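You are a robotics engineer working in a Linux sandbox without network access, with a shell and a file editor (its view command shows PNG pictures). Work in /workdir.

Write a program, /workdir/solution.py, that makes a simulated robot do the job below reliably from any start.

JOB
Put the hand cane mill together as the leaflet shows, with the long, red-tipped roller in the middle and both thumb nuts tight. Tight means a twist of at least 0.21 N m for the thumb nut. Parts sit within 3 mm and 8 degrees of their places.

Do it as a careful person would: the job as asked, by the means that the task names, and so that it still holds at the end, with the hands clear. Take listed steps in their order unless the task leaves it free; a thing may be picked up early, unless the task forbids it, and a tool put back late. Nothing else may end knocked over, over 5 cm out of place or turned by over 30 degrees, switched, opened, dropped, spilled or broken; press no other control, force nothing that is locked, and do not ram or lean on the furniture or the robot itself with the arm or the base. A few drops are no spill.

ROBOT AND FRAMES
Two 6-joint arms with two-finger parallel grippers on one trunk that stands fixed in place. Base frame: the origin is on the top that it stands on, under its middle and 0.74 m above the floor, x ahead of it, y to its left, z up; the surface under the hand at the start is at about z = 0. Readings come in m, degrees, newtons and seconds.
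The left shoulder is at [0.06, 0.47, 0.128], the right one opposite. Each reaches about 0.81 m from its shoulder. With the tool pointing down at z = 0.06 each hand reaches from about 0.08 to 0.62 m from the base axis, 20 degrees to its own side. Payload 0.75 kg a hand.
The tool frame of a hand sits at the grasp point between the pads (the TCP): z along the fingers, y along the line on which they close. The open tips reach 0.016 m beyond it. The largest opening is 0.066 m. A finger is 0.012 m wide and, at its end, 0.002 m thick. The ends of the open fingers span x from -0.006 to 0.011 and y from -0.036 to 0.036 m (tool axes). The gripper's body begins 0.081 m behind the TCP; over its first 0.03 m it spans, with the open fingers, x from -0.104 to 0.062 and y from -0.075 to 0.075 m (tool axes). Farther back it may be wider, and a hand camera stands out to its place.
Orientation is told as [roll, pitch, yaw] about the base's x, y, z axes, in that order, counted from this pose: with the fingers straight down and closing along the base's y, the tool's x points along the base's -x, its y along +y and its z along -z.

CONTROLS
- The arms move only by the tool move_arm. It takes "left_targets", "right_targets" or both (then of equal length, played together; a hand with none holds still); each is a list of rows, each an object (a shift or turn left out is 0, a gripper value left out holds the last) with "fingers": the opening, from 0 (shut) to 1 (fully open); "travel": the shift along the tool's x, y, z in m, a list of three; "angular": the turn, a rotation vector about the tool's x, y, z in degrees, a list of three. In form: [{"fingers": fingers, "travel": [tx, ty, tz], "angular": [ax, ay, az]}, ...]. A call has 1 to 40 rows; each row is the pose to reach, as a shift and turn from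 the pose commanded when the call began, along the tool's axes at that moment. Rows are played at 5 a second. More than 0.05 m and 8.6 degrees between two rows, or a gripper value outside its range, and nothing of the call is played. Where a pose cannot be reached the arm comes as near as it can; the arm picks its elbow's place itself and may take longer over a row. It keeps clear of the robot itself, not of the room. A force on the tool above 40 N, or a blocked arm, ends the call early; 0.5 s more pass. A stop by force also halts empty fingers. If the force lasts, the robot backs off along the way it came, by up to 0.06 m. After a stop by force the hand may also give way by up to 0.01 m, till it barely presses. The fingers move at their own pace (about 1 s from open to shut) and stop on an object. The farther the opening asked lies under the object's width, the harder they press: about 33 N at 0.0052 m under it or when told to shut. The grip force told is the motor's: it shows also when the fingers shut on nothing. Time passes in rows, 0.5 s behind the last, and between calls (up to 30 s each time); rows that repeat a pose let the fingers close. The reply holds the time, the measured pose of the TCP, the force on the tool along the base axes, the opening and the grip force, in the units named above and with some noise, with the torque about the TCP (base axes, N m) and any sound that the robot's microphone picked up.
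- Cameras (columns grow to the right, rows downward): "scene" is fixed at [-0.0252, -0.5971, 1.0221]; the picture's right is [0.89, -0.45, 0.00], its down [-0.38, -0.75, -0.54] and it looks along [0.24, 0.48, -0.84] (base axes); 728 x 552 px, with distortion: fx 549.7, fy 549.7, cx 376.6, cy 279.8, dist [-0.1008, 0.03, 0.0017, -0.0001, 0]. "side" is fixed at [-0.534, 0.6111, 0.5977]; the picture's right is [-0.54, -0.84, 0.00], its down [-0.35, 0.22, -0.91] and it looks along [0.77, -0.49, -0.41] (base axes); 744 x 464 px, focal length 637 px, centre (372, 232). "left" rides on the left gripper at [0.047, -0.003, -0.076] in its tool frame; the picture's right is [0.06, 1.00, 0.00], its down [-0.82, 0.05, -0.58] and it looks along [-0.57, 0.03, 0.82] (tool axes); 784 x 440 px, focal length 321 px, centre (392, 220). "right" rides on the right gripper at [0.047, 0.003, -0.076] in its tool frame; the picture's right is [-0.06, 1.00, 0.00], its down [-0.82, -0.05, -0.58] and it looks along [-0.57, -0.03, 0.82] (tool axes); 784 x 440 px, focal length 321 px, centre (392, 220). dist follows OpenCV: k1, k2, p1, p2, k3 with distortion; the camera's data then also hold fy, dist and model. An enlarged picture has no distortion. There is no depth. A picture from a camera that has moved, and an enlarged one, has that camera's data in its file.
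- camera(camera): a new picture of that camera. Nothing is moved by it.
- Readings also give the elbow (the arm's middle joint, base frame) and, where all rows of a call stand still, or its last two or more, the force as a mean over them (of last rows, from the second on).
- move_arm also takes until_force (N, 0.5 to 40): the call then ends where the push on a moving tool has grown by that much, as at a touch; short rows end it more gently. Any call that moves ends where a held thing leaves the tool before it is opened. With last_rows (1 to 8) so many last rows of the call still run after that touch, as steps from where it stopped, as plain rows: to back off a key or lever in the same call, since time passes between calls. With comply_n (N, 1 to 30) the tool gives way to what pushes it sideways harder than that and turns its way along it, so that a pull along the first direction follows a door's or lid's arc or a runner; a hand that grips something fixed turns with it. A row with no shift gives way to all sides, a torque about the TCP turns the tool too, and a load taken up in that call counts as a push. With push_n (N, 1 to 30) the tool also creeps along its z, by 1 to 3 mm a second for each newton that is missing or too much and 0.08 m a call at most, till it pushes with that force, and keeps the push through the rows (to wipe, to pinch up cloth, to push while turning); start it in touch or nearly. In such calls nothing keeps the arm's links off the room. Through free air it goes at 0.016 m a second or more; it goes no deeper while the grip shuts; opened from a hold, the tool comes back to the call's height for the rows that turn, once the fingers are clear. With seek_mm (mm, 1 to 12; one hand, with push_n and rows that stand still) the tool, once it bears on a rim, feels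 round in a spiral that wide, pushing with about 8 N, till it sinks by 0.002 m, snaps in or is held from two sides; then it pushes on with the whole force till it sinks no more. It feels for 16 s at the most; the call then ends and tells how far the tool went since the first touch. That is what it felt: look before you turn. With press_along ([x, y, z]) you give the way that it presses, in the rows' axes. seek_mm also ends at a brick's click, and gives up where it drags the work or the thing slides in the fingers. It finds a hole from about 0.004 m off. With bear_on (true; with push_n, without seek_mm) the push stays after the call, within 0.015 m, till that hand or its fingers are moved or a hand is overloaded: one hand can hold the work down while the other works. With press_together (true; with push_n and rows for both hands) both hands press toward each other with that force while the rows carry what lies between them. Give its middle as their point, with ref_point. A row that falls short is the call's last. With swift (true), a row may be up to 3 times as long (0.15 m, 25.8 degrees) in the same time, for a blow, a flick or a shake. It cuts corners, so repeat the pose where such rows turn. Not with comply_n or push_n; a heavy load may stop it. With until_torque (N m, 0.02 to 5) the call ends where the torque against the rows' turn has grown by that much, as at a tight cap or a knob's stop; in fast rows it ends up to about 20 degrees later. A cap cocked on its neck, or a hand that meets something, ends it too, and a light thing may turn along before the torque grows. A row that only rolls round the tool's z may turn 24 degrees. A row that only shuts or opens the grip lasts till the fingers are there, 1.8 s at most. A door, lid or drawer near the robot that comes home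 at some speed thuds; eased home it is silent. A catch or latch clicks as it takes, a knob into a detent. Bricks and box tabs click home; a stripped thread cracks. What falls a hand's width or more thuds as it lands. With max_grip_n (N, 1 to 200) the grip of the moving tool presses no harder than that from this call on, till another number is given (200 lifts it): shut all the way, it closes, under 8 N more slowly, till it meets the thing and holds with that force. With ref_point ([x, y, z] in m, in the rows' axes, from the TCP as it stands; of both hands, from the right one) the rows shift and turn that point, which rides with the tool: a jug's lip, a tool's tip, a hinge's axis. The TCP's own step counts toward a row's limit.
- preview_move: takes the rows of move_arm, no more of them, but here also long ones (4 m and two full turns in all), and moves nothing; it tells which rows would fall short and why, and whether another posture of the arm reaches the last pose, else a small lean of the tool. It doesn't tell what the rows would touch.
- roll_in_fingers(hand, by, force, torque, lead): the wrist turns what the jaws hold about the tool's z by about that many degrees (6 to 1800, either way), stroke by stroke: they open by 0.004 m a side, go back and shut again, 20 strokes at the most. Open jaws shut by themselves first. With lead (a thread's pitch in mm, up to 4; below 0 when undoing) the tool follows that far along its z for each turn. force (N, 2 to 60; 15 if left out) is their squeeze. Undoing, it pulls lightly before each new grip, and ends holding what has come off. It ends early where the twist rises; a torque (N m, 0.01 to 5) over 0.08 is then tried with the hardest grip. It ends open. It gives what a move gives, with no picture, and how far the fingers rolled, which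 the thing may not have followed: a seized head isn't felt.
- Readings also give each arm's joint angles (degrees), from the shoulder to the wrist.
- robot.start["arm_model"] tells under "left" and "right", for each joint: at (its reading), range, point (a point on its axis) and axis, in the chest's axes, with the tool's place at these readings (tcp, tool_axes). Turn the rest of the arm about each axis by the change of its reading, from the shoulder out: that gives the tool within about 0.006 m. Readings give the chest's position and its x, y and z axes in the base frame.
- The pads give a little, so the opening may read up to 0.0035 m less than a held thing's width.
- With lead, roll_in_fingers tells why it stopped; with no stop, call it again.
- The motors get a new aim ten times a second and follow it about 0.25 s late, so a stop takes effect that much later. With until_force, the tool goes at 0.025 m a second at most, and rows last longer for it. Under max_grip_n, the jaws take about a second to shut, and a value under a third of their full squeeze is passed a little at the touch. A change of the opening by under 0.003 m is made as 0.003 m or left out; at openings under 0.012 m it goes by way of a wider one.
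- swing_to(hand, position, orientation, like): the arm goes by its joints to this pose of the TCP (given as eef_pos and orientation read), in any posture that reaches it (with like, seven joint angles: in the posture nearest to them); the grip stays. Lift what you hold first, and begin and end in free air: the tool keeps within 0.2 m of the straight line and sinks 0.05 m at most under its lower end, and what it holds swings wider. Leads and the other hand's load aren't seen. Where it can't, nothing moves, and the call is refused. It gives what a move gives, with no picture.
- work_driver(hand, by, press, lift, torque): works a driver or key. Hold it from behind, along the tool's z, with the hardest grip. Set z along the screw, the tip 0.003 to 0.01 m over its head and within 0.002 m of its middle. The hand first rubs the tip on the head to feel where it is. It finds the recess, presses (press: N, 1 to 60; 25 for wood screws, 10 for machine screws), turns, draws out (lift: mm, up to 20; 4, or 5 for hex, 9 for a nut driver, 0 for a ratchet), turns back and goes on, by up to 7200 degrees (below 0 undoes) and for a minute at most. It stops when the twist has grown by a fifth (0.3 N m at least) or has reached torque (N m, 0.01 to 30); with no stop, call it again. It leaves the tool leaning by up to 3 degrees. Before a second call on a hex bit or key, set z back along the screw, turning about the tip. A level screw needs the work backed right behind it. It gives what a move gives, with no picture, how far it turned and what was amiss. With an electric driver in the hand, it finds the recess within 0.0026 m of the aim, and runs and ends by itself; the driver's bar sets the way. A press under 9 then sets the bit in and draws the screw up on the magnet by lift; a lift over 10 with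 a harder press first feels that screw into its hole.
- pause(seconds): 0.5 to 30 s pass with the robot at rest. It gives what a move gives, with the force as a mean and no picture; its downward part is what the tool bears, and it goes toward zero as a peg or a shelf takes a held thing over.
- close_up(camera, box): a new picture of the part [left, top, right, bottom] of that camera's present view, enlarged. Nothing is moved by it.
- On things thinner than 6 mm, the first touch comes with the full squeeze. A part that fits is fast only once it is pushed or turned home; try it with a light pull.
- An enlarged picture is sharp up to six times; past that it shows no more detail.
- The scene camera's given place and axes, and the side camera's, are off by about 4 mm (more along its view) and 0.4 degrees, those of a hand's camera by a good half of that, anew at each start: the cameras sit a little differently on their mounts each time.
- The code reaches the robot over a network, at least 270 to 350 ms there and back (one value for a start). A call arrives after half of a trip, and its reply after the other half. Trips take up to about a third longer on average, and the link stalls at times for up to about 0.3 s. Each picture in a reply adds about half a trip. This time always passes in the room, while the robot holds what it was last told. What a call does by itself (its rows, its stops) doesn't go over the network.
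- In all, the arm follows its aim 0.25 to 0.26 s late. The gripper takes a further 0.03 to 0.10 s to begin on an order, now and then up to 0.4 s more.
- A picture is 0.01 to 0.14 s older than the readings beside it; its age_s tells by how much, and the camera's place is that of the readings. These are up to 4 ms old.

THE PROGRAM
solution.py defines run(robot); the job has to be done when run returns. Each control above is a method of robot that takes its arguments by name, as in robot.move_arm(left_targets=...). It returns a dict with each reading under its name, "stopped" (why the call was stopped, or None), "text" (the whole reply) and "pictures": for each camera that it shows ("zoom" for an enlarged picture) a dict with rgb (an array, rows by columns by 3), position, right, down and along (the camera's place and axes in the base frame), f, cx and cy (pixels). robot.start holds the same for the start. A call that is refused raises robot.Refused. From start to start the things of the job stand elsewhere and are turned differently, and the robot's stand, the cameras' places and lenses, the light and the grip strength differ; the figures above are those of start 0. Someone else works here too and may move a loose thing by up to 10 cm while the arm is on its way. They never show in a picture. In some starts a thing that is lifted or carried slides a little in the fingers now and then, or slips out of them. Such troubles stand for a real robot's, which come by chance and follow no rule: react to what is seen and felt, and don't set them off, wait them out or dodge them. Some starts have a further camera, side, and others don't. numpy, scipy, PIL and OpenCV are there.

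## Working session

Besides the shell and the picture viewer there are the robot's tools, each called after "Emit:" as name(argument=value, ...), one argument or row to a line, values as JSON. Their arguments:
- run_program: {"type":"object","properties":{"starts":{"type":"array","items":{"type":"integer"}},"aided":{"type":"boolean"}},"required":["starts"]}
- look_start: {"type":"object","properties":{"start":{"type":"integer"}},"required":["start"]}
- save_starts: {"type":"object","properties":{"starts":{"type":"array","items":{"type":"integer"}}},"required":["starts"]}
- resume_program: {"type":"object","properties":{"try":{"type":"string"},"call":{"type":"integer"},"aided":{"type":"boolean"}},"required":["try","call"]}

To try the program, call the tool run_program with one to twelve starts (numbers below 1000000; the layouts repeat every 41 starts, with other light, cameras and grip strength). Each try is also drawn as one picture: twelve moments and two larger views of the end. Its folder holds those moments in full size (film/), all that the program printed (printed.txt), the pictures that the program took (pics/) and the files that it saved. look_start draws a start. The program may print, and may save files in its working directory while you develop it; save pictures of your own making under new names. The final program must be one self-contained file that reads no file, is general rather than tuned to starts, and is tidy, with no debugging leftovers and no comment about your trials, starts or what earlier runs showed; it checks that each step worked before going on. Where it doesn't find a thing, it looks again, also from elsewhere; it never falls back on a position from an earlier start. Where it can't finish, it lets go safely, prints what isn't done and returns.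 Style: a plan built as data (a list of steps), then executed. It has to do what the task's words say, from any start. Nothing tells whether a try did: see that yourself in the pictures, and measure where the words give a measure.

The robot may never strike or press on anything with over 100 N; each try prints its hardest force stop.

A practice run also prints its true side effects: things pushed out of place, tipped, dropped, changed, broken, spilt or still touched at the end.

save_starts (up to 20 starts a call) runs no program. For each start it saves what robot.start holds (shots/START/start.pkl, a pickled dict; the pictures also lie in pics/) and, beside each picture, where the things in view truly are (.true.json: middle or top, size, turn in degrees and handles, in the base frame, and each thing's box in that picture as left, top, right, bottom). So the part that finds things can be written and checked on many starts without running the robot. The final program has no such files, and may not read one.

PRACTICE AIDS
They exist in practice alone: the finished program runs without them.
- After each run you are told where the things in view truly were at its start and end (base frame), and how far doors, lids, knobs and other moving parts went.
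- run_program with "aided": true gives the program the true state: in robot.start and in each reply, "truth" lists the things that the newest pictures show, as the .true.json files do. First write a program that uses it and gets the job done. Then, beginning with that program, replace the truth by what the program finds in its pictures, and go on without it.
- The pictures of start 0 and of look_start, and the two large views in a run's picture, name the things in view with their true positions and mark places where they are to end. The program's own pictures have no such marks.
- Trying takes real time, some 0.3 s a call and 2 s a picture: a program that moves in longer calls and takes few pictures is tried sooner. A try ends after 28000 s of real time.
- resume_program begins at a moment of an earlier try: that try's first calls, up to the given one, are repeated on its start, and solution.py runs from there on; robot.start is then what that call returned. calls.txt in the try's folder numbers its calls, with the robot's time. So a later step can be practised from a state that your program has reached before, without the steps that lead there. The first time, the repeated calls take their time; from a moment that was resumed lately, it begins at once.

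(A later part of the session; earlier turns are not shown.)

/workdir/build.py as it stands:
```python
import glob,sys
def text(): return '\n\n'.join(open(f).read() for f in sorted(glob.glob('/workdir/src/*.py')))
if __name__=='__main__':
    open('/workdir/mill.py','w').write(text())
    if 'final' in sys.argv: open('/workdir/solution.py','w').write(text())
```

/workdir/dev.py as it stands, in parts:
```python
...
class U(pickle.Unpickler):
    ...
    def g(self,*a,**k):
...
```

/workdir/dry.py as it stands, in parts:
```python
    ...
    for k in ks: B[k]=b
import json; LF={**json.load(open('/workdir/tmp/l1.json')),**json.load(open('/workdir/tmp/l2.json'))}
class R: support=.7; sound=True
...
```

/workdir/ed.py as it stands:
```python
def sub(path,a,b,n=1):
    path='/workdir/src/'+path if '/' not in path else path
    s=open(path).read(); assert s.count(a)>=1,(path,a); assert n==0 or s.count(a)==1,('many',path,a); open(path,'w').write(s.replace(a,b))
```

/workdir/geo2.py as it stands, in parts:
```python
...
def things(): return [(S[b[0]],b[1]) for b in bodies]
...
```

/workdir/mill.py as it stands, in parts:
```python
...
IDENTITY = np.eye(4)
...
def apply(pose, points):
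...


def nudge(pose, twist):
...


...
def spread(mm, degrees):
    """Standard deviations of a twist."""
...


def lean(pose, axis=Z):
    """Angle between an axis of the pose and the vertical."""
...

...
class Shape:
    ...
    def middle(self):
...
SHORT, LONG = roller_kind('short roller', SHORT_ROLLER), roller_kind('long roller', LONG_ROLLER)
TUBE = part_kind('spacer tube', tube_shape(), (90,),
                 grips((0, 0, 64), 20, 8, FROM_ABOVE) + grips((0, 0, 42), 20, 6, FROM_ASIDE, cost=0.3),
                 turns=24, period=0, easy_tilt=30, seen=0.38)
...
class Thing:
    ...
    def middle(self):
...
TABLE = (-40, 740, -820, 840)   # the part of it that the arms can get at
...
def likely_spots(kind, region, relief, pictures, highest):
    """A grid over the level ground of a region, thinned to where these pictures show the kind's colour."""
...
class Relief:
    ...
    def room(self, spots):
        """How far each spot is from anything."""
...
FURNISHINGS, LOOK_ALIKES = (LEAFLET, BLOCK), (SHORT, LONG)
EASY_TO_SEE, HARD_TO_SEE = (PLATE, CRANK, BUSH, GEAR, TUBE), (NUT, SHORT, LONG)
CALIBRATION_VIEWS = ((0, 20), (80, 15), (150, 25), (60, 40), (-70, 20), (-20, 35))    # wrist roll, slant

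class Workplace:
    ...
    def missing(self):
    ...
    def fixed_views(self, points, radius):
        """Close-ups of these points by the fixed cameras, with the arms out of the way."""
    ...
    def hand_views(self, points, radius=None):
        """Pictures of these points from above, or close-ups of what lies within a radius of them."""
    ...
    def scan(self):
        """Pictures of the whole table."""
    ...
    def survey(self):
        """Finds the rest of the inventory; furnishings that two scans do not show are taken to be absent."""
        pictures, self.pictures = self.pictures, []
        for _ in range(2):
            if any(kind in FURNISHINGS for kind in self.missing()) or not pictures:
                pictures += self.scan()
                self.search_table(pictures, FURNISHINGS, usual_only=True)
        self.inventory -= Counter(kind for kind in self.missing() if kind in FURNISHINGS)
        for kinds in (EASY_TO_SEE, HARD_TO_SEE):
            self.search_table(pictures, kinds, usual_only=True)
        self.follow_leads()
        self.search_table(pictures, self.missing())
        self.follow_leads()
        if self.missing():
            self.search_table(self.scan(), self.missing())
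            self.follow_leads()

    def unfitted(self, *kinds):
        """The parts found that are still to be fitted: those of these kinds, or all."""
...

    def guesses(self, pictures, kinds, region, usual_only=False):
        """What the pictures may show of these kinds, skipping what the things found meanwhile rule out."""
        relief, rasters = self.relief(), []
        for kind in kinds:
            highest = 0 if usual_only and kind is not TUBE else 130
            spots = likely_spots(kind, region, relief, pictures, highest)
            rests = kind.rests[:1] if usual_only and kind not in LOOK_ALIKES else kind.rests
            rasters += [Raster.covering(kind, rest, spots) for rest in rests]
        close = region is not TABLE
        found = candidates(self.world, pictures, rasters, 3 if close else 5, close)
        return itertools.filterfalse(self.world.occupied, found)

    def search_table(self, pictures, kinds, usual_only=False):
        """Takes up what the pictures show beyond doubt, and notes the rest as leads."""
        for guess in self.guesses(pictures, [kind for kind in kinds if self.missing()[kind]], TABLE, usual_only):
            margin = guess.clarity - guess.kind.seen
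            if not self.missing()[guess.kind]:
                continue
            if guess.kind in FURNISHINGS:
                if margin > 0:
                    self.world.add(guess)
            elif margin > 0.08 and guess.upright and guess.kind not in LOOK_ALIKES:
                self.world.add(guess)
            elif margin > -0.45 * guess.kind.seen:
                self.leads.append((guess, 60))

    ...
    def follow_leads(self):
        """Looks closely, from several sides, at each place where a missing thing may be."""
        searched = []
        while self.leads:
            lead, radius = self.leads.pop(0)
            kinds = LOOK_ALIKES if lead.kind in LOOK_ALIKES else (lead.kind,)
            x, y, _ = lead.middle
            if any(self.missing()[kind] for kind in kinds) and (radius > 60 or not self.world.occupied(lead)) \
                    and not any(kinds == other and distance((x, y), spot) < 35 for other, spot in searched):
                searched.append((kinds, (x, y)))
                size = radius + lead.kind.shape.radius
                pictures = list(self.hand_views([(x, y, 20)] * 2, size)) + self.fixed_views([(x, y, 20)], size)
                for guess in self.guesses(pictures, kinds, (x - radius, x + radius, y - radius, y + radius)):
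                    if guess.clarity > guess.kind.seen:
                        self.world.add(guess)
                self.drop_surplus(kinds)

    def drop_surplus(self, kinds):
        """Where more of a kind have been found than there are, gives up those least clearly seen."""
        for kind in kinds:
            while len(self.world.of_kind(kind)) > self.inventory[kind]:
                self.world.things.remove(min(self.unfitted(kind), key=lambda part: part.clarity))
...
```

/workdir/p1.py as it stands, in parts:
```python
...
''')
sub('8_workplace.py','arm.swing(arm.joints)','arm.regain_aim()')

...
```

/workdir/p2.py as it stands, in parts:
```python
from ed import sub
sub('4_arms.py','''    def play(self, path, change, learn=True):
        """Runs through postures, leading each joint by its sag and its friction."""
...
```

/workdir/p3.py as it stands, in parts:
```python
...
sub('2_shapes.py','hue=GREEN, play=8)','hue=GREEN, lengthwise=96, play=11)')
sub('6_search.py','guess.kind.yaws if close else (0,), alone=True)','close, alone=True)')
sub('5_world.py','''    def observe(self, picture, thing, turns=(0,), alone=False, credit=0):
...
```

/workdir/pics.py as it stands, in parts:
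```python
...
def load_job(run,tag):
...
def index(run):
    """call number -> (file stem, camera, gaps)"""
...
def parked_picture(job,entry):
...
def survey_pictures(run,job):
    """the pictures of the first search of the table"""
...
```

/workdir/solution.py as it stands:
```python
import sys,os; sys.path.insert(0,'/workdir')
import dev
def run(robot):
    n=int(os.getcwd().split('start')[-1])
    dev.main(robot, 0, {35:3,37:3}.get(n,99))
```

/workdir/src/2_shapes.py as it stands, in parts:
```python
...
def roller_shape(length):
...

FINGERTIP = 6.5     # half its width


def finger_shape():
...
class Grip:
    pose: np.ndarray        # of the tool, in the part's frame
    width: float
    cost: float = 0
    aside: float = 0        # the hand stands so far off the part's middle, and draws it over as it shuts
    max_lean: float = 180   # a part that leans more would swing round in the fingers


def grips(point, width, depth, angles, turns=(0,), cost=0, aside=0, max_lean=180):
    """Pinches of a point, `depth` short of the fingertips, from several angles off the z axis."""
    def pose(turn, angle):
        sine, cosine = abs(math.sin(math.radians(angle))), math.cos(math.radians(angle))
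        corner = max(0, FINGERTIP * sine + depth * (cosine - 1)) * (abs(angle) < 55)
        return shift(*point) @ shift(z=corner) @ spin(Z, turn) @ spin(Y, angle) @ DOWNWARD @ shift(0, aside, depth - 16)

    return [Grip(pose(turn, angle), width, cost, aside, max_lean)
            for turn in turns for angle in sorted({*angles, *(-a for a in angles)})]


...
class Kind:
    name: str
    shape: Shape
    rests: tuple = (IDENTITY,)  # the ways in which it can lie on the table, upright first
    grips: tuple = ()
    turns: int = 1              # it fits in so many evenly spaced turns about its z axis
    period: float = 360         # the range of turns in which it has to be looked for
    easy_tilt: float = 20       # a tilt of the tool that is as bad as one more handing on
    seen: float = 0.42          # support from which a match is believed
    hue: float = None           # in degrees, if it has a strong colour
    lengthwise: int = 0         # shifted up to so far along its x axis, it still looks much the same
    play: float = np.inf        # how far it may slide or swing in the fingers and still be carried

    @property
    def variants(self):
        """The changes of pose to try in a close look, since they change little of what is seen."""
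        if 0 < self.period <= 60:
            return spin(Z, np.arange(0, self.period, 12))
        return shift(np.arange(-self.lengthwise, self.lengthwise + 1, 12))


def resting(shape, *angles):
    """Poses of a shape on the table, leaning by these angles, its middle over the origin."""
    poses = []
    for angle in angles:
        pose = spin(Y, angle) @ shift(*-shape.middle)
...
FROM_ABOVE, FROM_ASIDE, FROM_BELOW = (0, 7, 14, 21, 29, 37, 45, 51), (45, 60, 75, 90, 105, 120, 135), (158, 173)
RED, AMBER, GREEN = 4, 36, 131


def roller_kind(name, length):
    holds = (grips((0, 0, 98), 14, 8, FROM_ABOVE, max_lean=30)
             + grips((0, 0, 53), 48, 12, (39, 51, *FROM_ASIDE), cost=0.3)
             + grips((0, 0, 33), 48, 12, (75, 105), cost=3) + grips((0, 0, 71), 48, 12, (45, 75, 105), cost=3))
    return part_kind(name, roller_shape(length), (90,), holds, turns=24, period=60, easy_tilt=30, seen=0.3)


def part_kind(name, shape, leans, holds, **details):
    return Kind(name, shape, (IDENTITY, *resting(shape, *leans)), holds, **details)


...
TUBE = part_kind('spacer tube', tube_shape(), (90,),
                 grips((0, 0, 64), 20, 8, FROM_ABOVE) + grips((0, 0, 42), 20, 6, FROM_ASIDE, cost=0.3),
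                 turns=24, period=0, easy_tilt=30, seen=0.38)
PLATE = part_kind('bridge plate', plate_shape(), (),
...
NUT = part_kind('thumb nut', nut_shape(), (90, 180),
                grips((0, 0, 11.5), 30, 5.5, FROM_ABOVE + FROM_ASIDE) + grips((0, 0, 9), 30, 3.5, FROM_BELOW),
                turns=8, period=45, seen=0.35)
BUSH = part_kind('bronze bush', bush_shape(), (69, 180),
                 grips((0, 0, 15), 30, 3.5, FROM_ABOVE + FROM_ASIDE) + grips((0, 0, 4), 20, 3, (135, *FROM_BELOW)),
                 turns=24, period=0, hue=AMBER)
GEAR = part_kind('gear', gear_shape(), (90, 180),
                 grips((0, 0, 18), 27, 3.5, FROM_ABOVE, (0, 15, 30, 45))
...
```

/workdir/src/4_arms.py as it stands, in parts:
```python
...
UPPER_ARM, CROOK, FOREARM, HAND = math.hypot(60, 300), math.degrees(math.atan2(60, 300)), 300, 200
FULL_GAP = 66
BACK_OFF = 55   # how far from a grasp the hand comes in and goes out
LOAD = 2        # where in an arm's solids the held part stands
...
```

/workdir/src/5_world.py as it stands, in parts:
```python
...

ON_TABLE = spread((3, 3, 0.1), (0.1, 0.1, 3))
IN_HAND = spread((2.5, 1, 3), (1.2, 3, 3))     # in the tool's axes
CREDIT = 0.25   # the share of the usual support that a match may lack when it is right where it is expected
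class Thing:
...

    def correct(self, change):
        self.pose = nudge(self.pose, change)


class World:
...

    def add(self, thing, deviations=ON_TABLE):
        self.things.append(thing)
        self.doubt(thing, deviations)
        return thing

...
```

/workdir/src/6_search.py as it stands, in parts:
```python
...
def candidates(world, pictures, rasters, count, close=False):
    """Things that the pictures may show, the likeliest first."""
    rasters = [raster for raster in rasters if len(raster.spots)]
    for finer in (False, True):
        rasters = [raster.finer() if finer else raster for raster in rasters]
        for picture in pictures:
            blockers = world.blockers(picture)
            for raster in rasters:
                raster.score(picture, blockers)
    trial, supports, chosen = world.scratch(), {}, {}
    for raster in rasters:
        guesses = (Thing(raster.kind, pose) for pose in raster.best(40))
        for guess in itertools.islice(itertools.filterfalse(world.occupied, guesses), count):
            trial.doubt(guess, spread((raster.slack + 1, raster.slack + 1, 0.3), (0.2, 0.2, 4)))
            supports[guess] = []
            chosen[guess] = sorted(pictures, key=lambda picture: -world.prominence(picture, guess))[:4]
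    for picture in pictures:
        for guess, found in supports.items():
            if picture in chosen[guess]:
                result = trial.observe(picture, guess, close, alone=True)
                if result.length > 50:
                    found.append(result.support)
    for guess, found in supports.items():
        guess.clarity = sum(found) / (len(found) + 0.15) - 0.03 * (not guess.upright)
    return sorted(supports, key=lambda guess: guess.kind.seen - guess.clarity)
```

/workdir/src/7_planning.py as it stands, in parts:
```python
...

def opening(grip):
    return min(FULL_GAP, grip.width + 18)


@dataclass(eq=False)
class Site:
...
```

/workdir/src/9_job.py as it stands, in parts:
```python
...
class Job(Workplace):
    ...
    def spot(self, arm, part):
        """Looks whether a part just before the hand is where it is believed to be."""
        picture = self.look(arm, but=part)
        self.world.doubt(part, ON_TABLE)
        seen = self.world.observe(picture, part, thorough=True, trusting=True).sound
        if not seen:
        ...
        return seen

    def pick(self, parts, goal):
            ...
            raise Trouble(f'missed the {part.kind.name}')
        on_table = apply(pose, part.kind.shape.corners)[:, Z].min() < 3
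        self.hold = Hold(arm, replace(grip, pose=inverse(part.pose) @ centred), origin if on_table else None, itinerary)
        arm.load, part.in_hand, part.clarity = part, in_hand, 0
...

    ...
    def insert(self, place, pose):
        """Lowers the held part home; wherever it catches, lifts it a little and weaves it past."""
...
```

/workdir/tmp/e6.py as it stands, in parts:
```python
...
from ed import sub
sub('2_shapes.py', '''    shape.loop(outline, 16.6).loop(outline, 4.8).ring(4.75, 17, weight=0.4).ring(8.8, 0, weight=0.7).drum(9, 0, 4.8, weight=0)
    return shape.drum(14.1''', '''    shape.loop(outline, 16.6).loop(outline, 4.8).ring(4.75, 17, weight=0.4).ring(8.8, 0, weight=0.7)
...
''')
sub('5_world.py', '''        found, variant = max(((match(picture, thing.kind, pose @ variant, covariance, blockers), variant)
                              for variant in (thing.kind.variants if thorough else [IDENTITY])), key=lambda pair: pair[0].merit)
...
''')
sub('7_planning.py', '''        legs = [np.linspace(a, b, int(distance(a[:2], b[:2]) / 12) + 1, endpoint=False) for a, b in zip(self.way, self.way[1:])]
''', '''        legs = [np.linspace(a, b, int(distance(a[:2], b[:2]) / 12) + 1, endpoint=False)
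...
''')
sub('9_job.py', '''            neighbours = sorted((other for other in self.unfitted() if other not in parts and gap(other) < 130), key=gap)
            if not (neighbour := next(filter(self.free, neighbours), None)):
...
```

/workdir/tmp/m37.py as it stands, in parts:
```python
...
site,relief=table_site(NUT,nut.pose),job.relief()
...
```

```bash
cd /workdir; cat > tmp/e1.py <<'E'
import sys; sys.path.insert(0,'/workdir')
from ed import sub
sub('2_shapes.py','''    max_lean: float = 180   # a part that leans more would swing round in the fingers

''','''    max_lean: float = 180   # a part that leans more would swing round in the fingers
    spare: float = 18       # the fingers open by so much more than the width

    @property
    def opening(self):
        return min(FULL_GAP, self.width + self.spare)

''')
sub('2_shapes.py','''def grips(point, width, depth, angles, turns=(0,), cost=0, aside=0, max_lean=180):''','''def grips(point, width, depth, angles, turns=(0,), cost=0, aside=0, **details):''')
sub('2_shapes.py','''    return [Grip(pose(turn, angle), width, cost, aside, max_lean)''','''    return [Grip(pose(turn, angle), width, cost, aside, **details)''')
sub('2_shapes.py','''FINGERTIP = 6.5     # half its width
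''','''FINGERTIP = 6.5     # half its width
FULL_GAP = 66
''')
sub('4_arms.py','''FULL_GAP = 66
''','')
sub('7_planning.py','''def opening(grip):
    return min(FULL_GAP, grip.width + 18)


''','')
sub('2_shapes.py','''                grips((0, 0, 11.5), 30, 5.5, FROM_ABOVE + FROM_ASIDE) + grips((0, 0, 9), 30, 3.5, FROM_BELOW),
''','''                grips((0, 0, 11.5), 30, 5.5, FROM_ABOVE + FROM_ASIDE) + grips((0, 0, 9), 30, 3.5, FROM_BELOW)
                + grips((0, 0, 11.5), 30, 5.5, FROM_ABOVE, cost=2, spare=9),
''')
sub('2_shapes.py','''                 grips((0, 0, 15), 30, 3.5, FROM_ABOVE + FROM_ASIDE) + grips((0, 0, 4), 20, 3, (135, *FROM_BELOW)),
''','''                 grips((0, 0, 15), 30, 3.5, FROM_ABOVE + FROM_ASIDE) + grips((0, 0, 4), 20, 3, (135, *FROM_BELOW))
                 + grips((0, 0, 15), 30, 3.5, FROM_ABOVE, cost=2, spare=9),
''')
# propped
sub('2_shapes.py','''    grips: tuple = ()
    turns''','''    grips: tuple = ()
    props: tuple = ()           # the ways in which it can lean on something
    turns''')
sub('2_shapes.py','''    return part_kind(name, roller_shape(length), (90,), holds, turns=24, period=60, easy_tilt=30, seen=0.3)


def part_kind(name, shape, leans, holds, **details):
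    return Kind(name, shape, (IDENTITY, *resting(shape, *leans)), holds, **details)
''','''    return part_kind(name, roller_shape(length), (90,), holds, (100, *SLOPES),
                     turns=24, period=60, easy_tilt=30, seen=0.3)


def part_kind(name, shape, leans, holds, slopes=(), **details):
    return Kind(name, shape, (IDENTITY, *resting(shape, *leans)), holds, resting(shape, *slopes), **details)
''')
sub('2_shapes.py','''RED, AMBER, GREEN = 4, 36, 131
''','''SLOPES = (80, 69, 57, 44, 30)
RED, AMBER, GREEN = 4, 36, 131
''')
sub('2_shapes.py','''grips((0, 0, 42), 20, 6, FROM_ASIDE, cost=0.3),
''','''grips((0, 0, 42), 20, 6, FROM_ASIDE, cost=0.3), SLOPES,
''')
sub('5_world.py','''ON_TABLE = spread((3, 3, 0.1), (0.1, 0.1, 3))
''','''ON_TABLE, PROPPED = spread((3, 3, 0.1), (0.1, 0.1, 3)), spread((3, 3, 2.5), (3.5, 3.5, 3.5))
''')
sub('5_world.py','''    def correct(self, change):
        self.pose = nudge(self.pose, change)
''','''    @property
    def propped(self):
        return all(abs(lean(self.pose) - lean(rest)) > 3 for rest in self.kind.rests)

    @property
    def doubt(self):
        """How far it may be from where it is believed to lie."""
        return PROPPED if self.propped else ON_TABLE

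    def correct(self, change):
        self.pose = nudge(self.pose, change)
''')
sub('5_world.py','''    def add(self, thing, deviations=ON_TABLE):
        self.things.append(thing)
        self.doubt(thing, deviations)
''','''    def add(self, thing, deviations=None):
        self.things.append(thing)
        self.doubt(thing, thing.doubt if deviations is None else deviations)
''')
sub('6_search.py','''            trial.doubt(guess, spread((raster.slack + 1, raster.slack + 1, 0.3), (0.2, 0.2, 4)))
''','''            trial.doubt(guess, np.maximum(spread((raster.slack + 1, raster.slack + 1, 0.3), (0.2, 0.2, 4)),
                                          PROPPED * guess.propped))
''')
sub('9_job.py','''        self.world.doubt(part, ON_TABLE)
''','''        self.world.doubt(part, part.doubt)
''')
sub('9_job.py','''        on_table = apply(pose, part.kind.shape.corners)[:, Z].min() < 3
''','''        on_table = apply(pose, part.kind.shape.corners)[:, Z].min() < 3 and not part.propped
''')
E
python3 tmp/e1.py; sed -i -E 's/opening\((self\.hold\.grip|grip)\)/\1.opening/g' src/*.py; grep -n "opening" src/*.py dev.py dry.py; sed -n 60,200p dev.py
```

```text
src/2_shapes.py:277:    def opening(self):
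src/7_planning.py:100:        skin, unchecked = hand_skin(grip.opening, 7), np.isfinite(costs[:, column])
src/9_job.py:158:            arm.set_gap(grip.opening)
src/9_job.py:173:            arm.set_gap(grip.opening)
src/9_job.py:231:        arm, gap = self.hold.arm, self.hold.grip.opening
def seed_truth(job,truth,base):
    job.base=job.world.add(Thing(BASE,shift(*base)),spread((10,10,.05),(.01,.01,2)))
    job.world.add(Thing(LEAFLET,shift(base[0]+325,base[1])@spin(Z,-90)))
    for t in truth:
        if t['name']!='leaflet': job.world.add(Thing(KINDS[t['name']],truth_pose(t)),spread((3,3,.1),(.1,.1,2)))
SHAPES=[FINGER,PALM,LIMB,STAND]+[k.shape for k in KINDS.values()]
class P(pickle.Pickler):
    def persistent_id(s,o):
        if isinstance(o,Rec): return ('rec',0)
        if o is STATE['rec'].Refused: return ('refused',0)
        if isinstance(o,Relief): o.levels={}
        if isinstance(o,Kind): return ('kind',o.name)
        if isinstance(o,Place): return ('place',o.name)
        if isinstance(o,Shape) and o in SHAPES: return ('shape',SHAPES.index(o))
class U(pickle.Unpickler):
    def persistent_load(s,i): return STATE['rec'] if i[0]=='rec' else STATE['rec'].Refused if i[0]=='refused' else KINDS[i[1]] if i[0]=='kind' else SHAPES[i[1]] if i[0]=='shape' else next(t.place for t in PLAN if t.place and t.place.name==i[1])
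def checkpoint(job,tag):
    with open(f'ck_{tag}.pkl','wb') as f: P(f).dump(job)
    STATE['rec'].log(f'CHECKPOINT {tag} call {STATE["rec"].n}')
def restore(path):
    j=U(open(path,'rb')).load(); j.troubles=(Trouble,STATE['rec'].Refused,ValueError); return j


def wrap(cls,name,after):
    f=getattr(cls,name)
    def g(self,*a,**k):
        r=f(self,*a,**k); after(self,r,*a); return r
    setattr(cls,name,g)
def ang(p): return f"{lean(p):.0f}/{heading(p):.0f}"
def instrument(rec):
    L=rec.log
    wrap(Job,'choose',lambda s,r,*a:L('CHOOSE',r[0].kind.name,r[0].pose[:3,3].round(),ang(r[0].pose),r[1].name,f'angle {180-lean(r[2].pose):.0f} w {r[2].width} tilt {180-lean(r[3]@r[2].pose):.0f}'))
    wrap(Job,'check_load',lambda s,r:L('LOAD',s.hold.seen,twist_from(s.hold.grip.pose,s.hold.present_grip.pose)*[1,1,1,57.3,57.3,57.3],f'gap {s.hold.arm.gap:.1f}'))
    wrap(Job,'carry',lambda s,r,p,*a:L('CARRY',p[:3,3].round(1),'miss',r.round(1)))
    wrap(Job,'weave',lambda s,r,p,*a:L('WEAVE',p[:3,3].round(1),'to',s.hold.pose[:3,3].round(1)))
    wrap(Job,'confirm',lambda s,r,part,seat,*a:L('SEATED',(part.pose[:3,3]-seat[:3,3]).round(1),ang(part.pose)))
    wrap(Workplace,'forget',lambda s,r,t:L('FORGET',t.kind.name,t.pose[:3,3].round()))
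    wrap(World,'add',lambda s,r,t,*a:L('ADD',t.kind.name,t.middle.round(),ang(t.pose)))
    wrap(Arm,'roll',lambda s,r,*a:L('ROLL',a,r))
    pf=open('play.txt','w'); _play=Arm.play
    def play(s,path,learn=True):
        lag=s.lag.copy(); _play(s,path,learn); change=path[-1]-path[0]
        pf.write(' '.join(f'{v:.3f}' for v in [rec.n,s.side,learn,bool(s.load),len(path)-1,*path[-1],*np.atleast_2d(change).sum(0),*lag,*(s.joints-path[-1])])+'\n'); pf.flush()
    Arm.play=play
    c=m.candidates
    def cand(*a):
        on=STATE.get('on',True); STATE['on']=False; r=c(*a); STATE['on']=on
        L('CANDS',' '.join(f"{g.kind.name[0]}{g.kind.name.split()[-1][:2]}{lean(g.pose):.0f}({g.middle[0]:.0f},{g.middle[1]:.0f})={g.clarity:.2f}" for g in r[:9]),f'cpu {time.process_time():.0f}'); return r
    m.candidates=cand
def main(robot,first=0,last=99,ck=None):
    rec=start(robot); instrument(rec)
    try:
        job=restore(ck) if ck else Job(rec,PLAN)
        for i,step in list(enumerate(PLAN))[first:last]:
            rec.log('STEP',i,step.title,f'cpu {time.process_time():.0f}')
            if not job.attempt(step):
                checkpoint(job,'fail'); job.give_up(); builtins.print('NOT DONE',step.title); break
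            if i: checkpoint(job,i)
        else: builtins.print('DONE')
    except Overtime: builtins.print('OVERTIME'); checkpoint(job,'fail')
    except Exception: builtins.print(traceback.format_exc()[-900:])
    builtins.print(rec.n,'calls cpu',round(time.process_time()),'MB',__import__('resource').getrusage(0).ru_maxrss//1024); flush()
```

```bash
cd /workdir; cat > tmp/e2.py <<'E'
import sys; sys.path.insert(0,'/workdir')
from ed import sub
f='8_workplace.py'
sub(f,'''CALIBRATION_VIEWS''','''AS_USUAL, ON_ANY_SIDE, LEANING = range(3)   # the ways in which things are supposed to lie
CALIBRATION_VIEWS''',1) if False else None
s=open('/workdir/src/'+f).read()
s=s.replace('''CALIBRATION_VIEWS = (''','''AS_USUAL, ON_ANY_SIDE, LEANING = range(3)   # how the things looked for are supposed to lie
CALIBRATION_VIEWS = (''')
open('/workdir/src/'+f,'w').write(s)
sub(f,'''FURNISHINGS, usual_only=True)''','''FURNISHINGS, AS_USUAL)''')
sub(f,'''            self.search_table(pictures, kinds, usual_only=True)
        self.follow_leads()
        self.search_table(pictures, self.missing())
        self.follow_leads()
        if self.missing():
            self.search_table(self.scan(), self.missing())
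            self.follow_leads()
''','''            self.search_table(pictures, kinds, AS_USUAL)
        self.follow_leads()
        self.search_for_missing(pictures)
        if self.missing():
            self.search_for_missing(self.scan())

    def search_for_missing(self, pictures):
        for way in (ON_ANY_SIDE, LEANING):
            self.search_table(pictures, self.missing(), way)
            self.follow_leads()
''')
sub(f,'''            self.search_table(self.scan(), self.missing())
            self.follow_leads()
        if not self.unfitted(kind):''','''            self.search_for_missing(self.scan())
        if not self.unfitted(kind):''')
sub(f,'''region, usual_only=False):''','''region, way):''')
sub(f,'''            highest = 0 if usual_only and kind is not TUBE else 130
            spots = likely_spots(kind, region, relief, pictures, highest)
            rests = kind.rests[:1] if usual_only and kind not in LOOK_ALIKES else kind.rests
''','''            highest = 0 if way == AS_USUAL and kind is not TUBE else 130
            spots = likely_spots(kind, region, relief, pictures, highest)
            rests = kind.rests[:1] if way == AS_USUAL and kind not in LOOK_ALIKES else kind.rests
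            if way == LEANING:
                rests, spots = kind.props, spots[relief.room(spots) < kind.shape.radius] * (1, 1, 0)
''')
sub(f,'''kinds, usual_only=False):''','''kinds, way):''')
sub(f,'''TABLE, usual_only):''','''TABLE, way):''')
sub(f,'''                size = radius + lead.kind.shape.radius
                pictures = list(self.hand_views([(x, y, 20)] * 2, size)) + self.fixed_views([(x, y, 20)], size)
                for guess in self.guesses(pictures, kinds, (x - radius, x + radius, y - radius, y + radius)):
                    if guess.clarity > guess.kind.seen:
                        self.world.add(guess)
                self.drop_surplus(kinds)
''','''                size = radius + lead.kind.shape.radius
                pictures = list(self.hand_views([(x, y, 20)] * 2, size)) + self.fixed_views([(x, y, 20)], size)
                self.search_closely(pictures, kinds, (x - radius, x + radius, y - radius, y + radius))
                self.drop_surplus(kinds)

    def search_closely(self, pictures, kinds, region):
        for way in (ON_ANY_SIDE, LEANING):
            guesses = self.guesses(pictures, kinds, region, way)
            if [self.world.add(guess) for guess in guesses if guess.clarity > guess.kind.seen]:
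                return
''')
E
python3 tmp/e2.py; python3 build.py; cat > tmp/m35.py <<'E'
import sys; sys.path.insert(0,'/workdir')
from pics import *
import mill,time
job=load_job('054_start35',1)
ix=index('054_start35')
def show(r,t): print(' '.join(f"{g.kind.name[0]}{lean(g.pose):.0f}({g.middle[0]:.0f},{g.middle[1]:.0f},{g.middle[2]:.0f})={g.clarity:.2f}" for g in r[:8]),f'cpu {time.process_time()-t:.0f}',flush=True)
for a,b,(x,y) in ((239,251,(498,119)),(150,161,(400,160)),(183,195,(320,-20)),(195,206,(400,170)),(251,262,(409,185))):
    pics=[parked_picture(job,ix[c]) for c in ix if a<c<=b and ix[c][3]=='close_up']
    t=time.process_time(); show(list(job.guesses(pics,LOOK_ALIKES,(x-60,x+60,y-60,y+60),LEANING)),t)
pics=list(survey_pictures('054_start35',job).values())
t=time.process_time(); show(list(job.guesses(pics,[SHORT],TABLE,LEANING)),t)
pics=[parked_picture(job,ix[c]) for c in ix if 206<c<=239 and (ix[c][1] in('left','right') or ix[c][3]=='close_up')]
t=time.process_time(); show(list(job.guesses(pics,[SHORT],TABLE,LEANING)),t)
print(__import__('resource').getrusage(0).ru_maxrss//1024)
E
python3 tmp/m35.py; python3 tmp/m37.py | sed -n 1,12p
```

```text
s71(492,117,37)=0.47 s71(497,116,40)=0.46 s69(493,117,39)=0.41 l69(502,117,43)=0.41 l71(506,111,42)=0.40 l71(503,110,44)=0.39 s67(503,120,36)=0.38 s71(489,104,39)=0.36 cpu 28
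s106(466,117,27)=0.34 s62(467,95,44)=0.28 s108(453,106,20)=0.27 s52(477,110,45)=0.26 l100(459,107,28)=0.24 l107(440,112,17)=0.24 l101(455,117,24)=0.22 s100(465,115,26)=0.21 cpu 24
l69(304,10,44)=0.26 s68(323,0,40)=0.26 s70(277,8,39)=0.25 s80(316,22,33)=0.24 l69(321,20,43)=0.24 s60(319,-15,43)=0.22 s80(315,6,32)=0.22 s100(318,19,27)=0.22 cpu 21
s72(460,116,35)=0.37 s57(462,117,46)=0.30 l104(455,117,25)=0.25 s104(466,117,27)=0.24 l57(346,231,51)=0.22 s49(464,104,46)=0.21 s108(445,110,19)=0.21 l99(457,110,29)=0.20 cpu 26
l109(454,111,21)=0.33 s72(469,130,33)=0.32 l111(468,130,15)=0.25 s109(470,126,22)=0.24 l38(480,128,64)=0.22 s108(445,112,19)=0.21 s58(479,121,45)=0.21 s47(476,123,49)=0.20 cpu 27
s71(491,116,38)=0.50 s100(356,-76,27)=0.23 s97(362,-2,32)=0.22 s80(360,-9,32)=0.22 s100(355,-91,29)=0.21 s80(357,-44,32)=0.21 s100(352,-116,27)=0.19 s69(357,-11,39)=0.19 cpu 41
s70(493,113,37)=0.54 s70(503,109,42)=0.50 s70(508,111,39)=0.50 s71(495,100,42)=0.48 s71(503,106,42)=0.47 s69(511,107,40)=0.46 s66(506,108,38)=0.42 s72(490,95,41)=0.40 cpu 36
331
base [299.2  53.4   0. ] 0.04730118260273386
bridge plate [470.  42.   6.] True True
bronze bush [122.  80.   9.] True True
crank [ 459. -245.   36.] True True
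spacer tube [425. 278.  61.] True True
bronze bush [152. 191.   9.] True True
spacer tube [425. 228.  61.] True True
gear [ 223. -175.   11.] True True
thumb nut [219.  96.   8.] True True
thumb nut [ 107. -185.    8.] True True
gear [ 232. -345.   11.] True True
bronze bush [254. 344.   9.] True TrueTraceback (most recent call last):
  File "/workdir/tmp/m37.py", line 24, in <module>
    skin=hand_skin(opening(grip),7); pts=apply(ways,skin)
                   ^^^^^^^
NameError: name 'opening' is not defined
```

```bash
cd /workdir; python3 - <<'E'
import sys; sys.path.insert(0,'/workdir')
from ed import sub
sub('6_search.py''''''',''' - 0.03 * (not guess.upright)
''',''' - 0.03 * (not guess.upright) - 0.08 * guess.propped
''')
E
python3 build.py; cp -r src src_bak_055; cp wrapper.py solution.py; cat solution.py; for n in 3 7; do timeout 250 python3 dry.py $n | tail -2; done
```

```text
import sys; sys.path.insert(0,'/workdir')
import dev
def run(robot): dev.main(robot)
3 (300, -50) 16 l14 l7 l0>r7 l7 l0>r7 r7 r21 r0 r14 l7 r21 r7 r14 r14 r0 t 1229 calls 409 cpu 17
7 (300, 50) 16 l75>l45 l0 l7 l0 l0>r7 l14 r7>l0 r0 l0 l0 l14 l14 r7>l7 r14 r14 t 1392 calls 450 cpu 22
```

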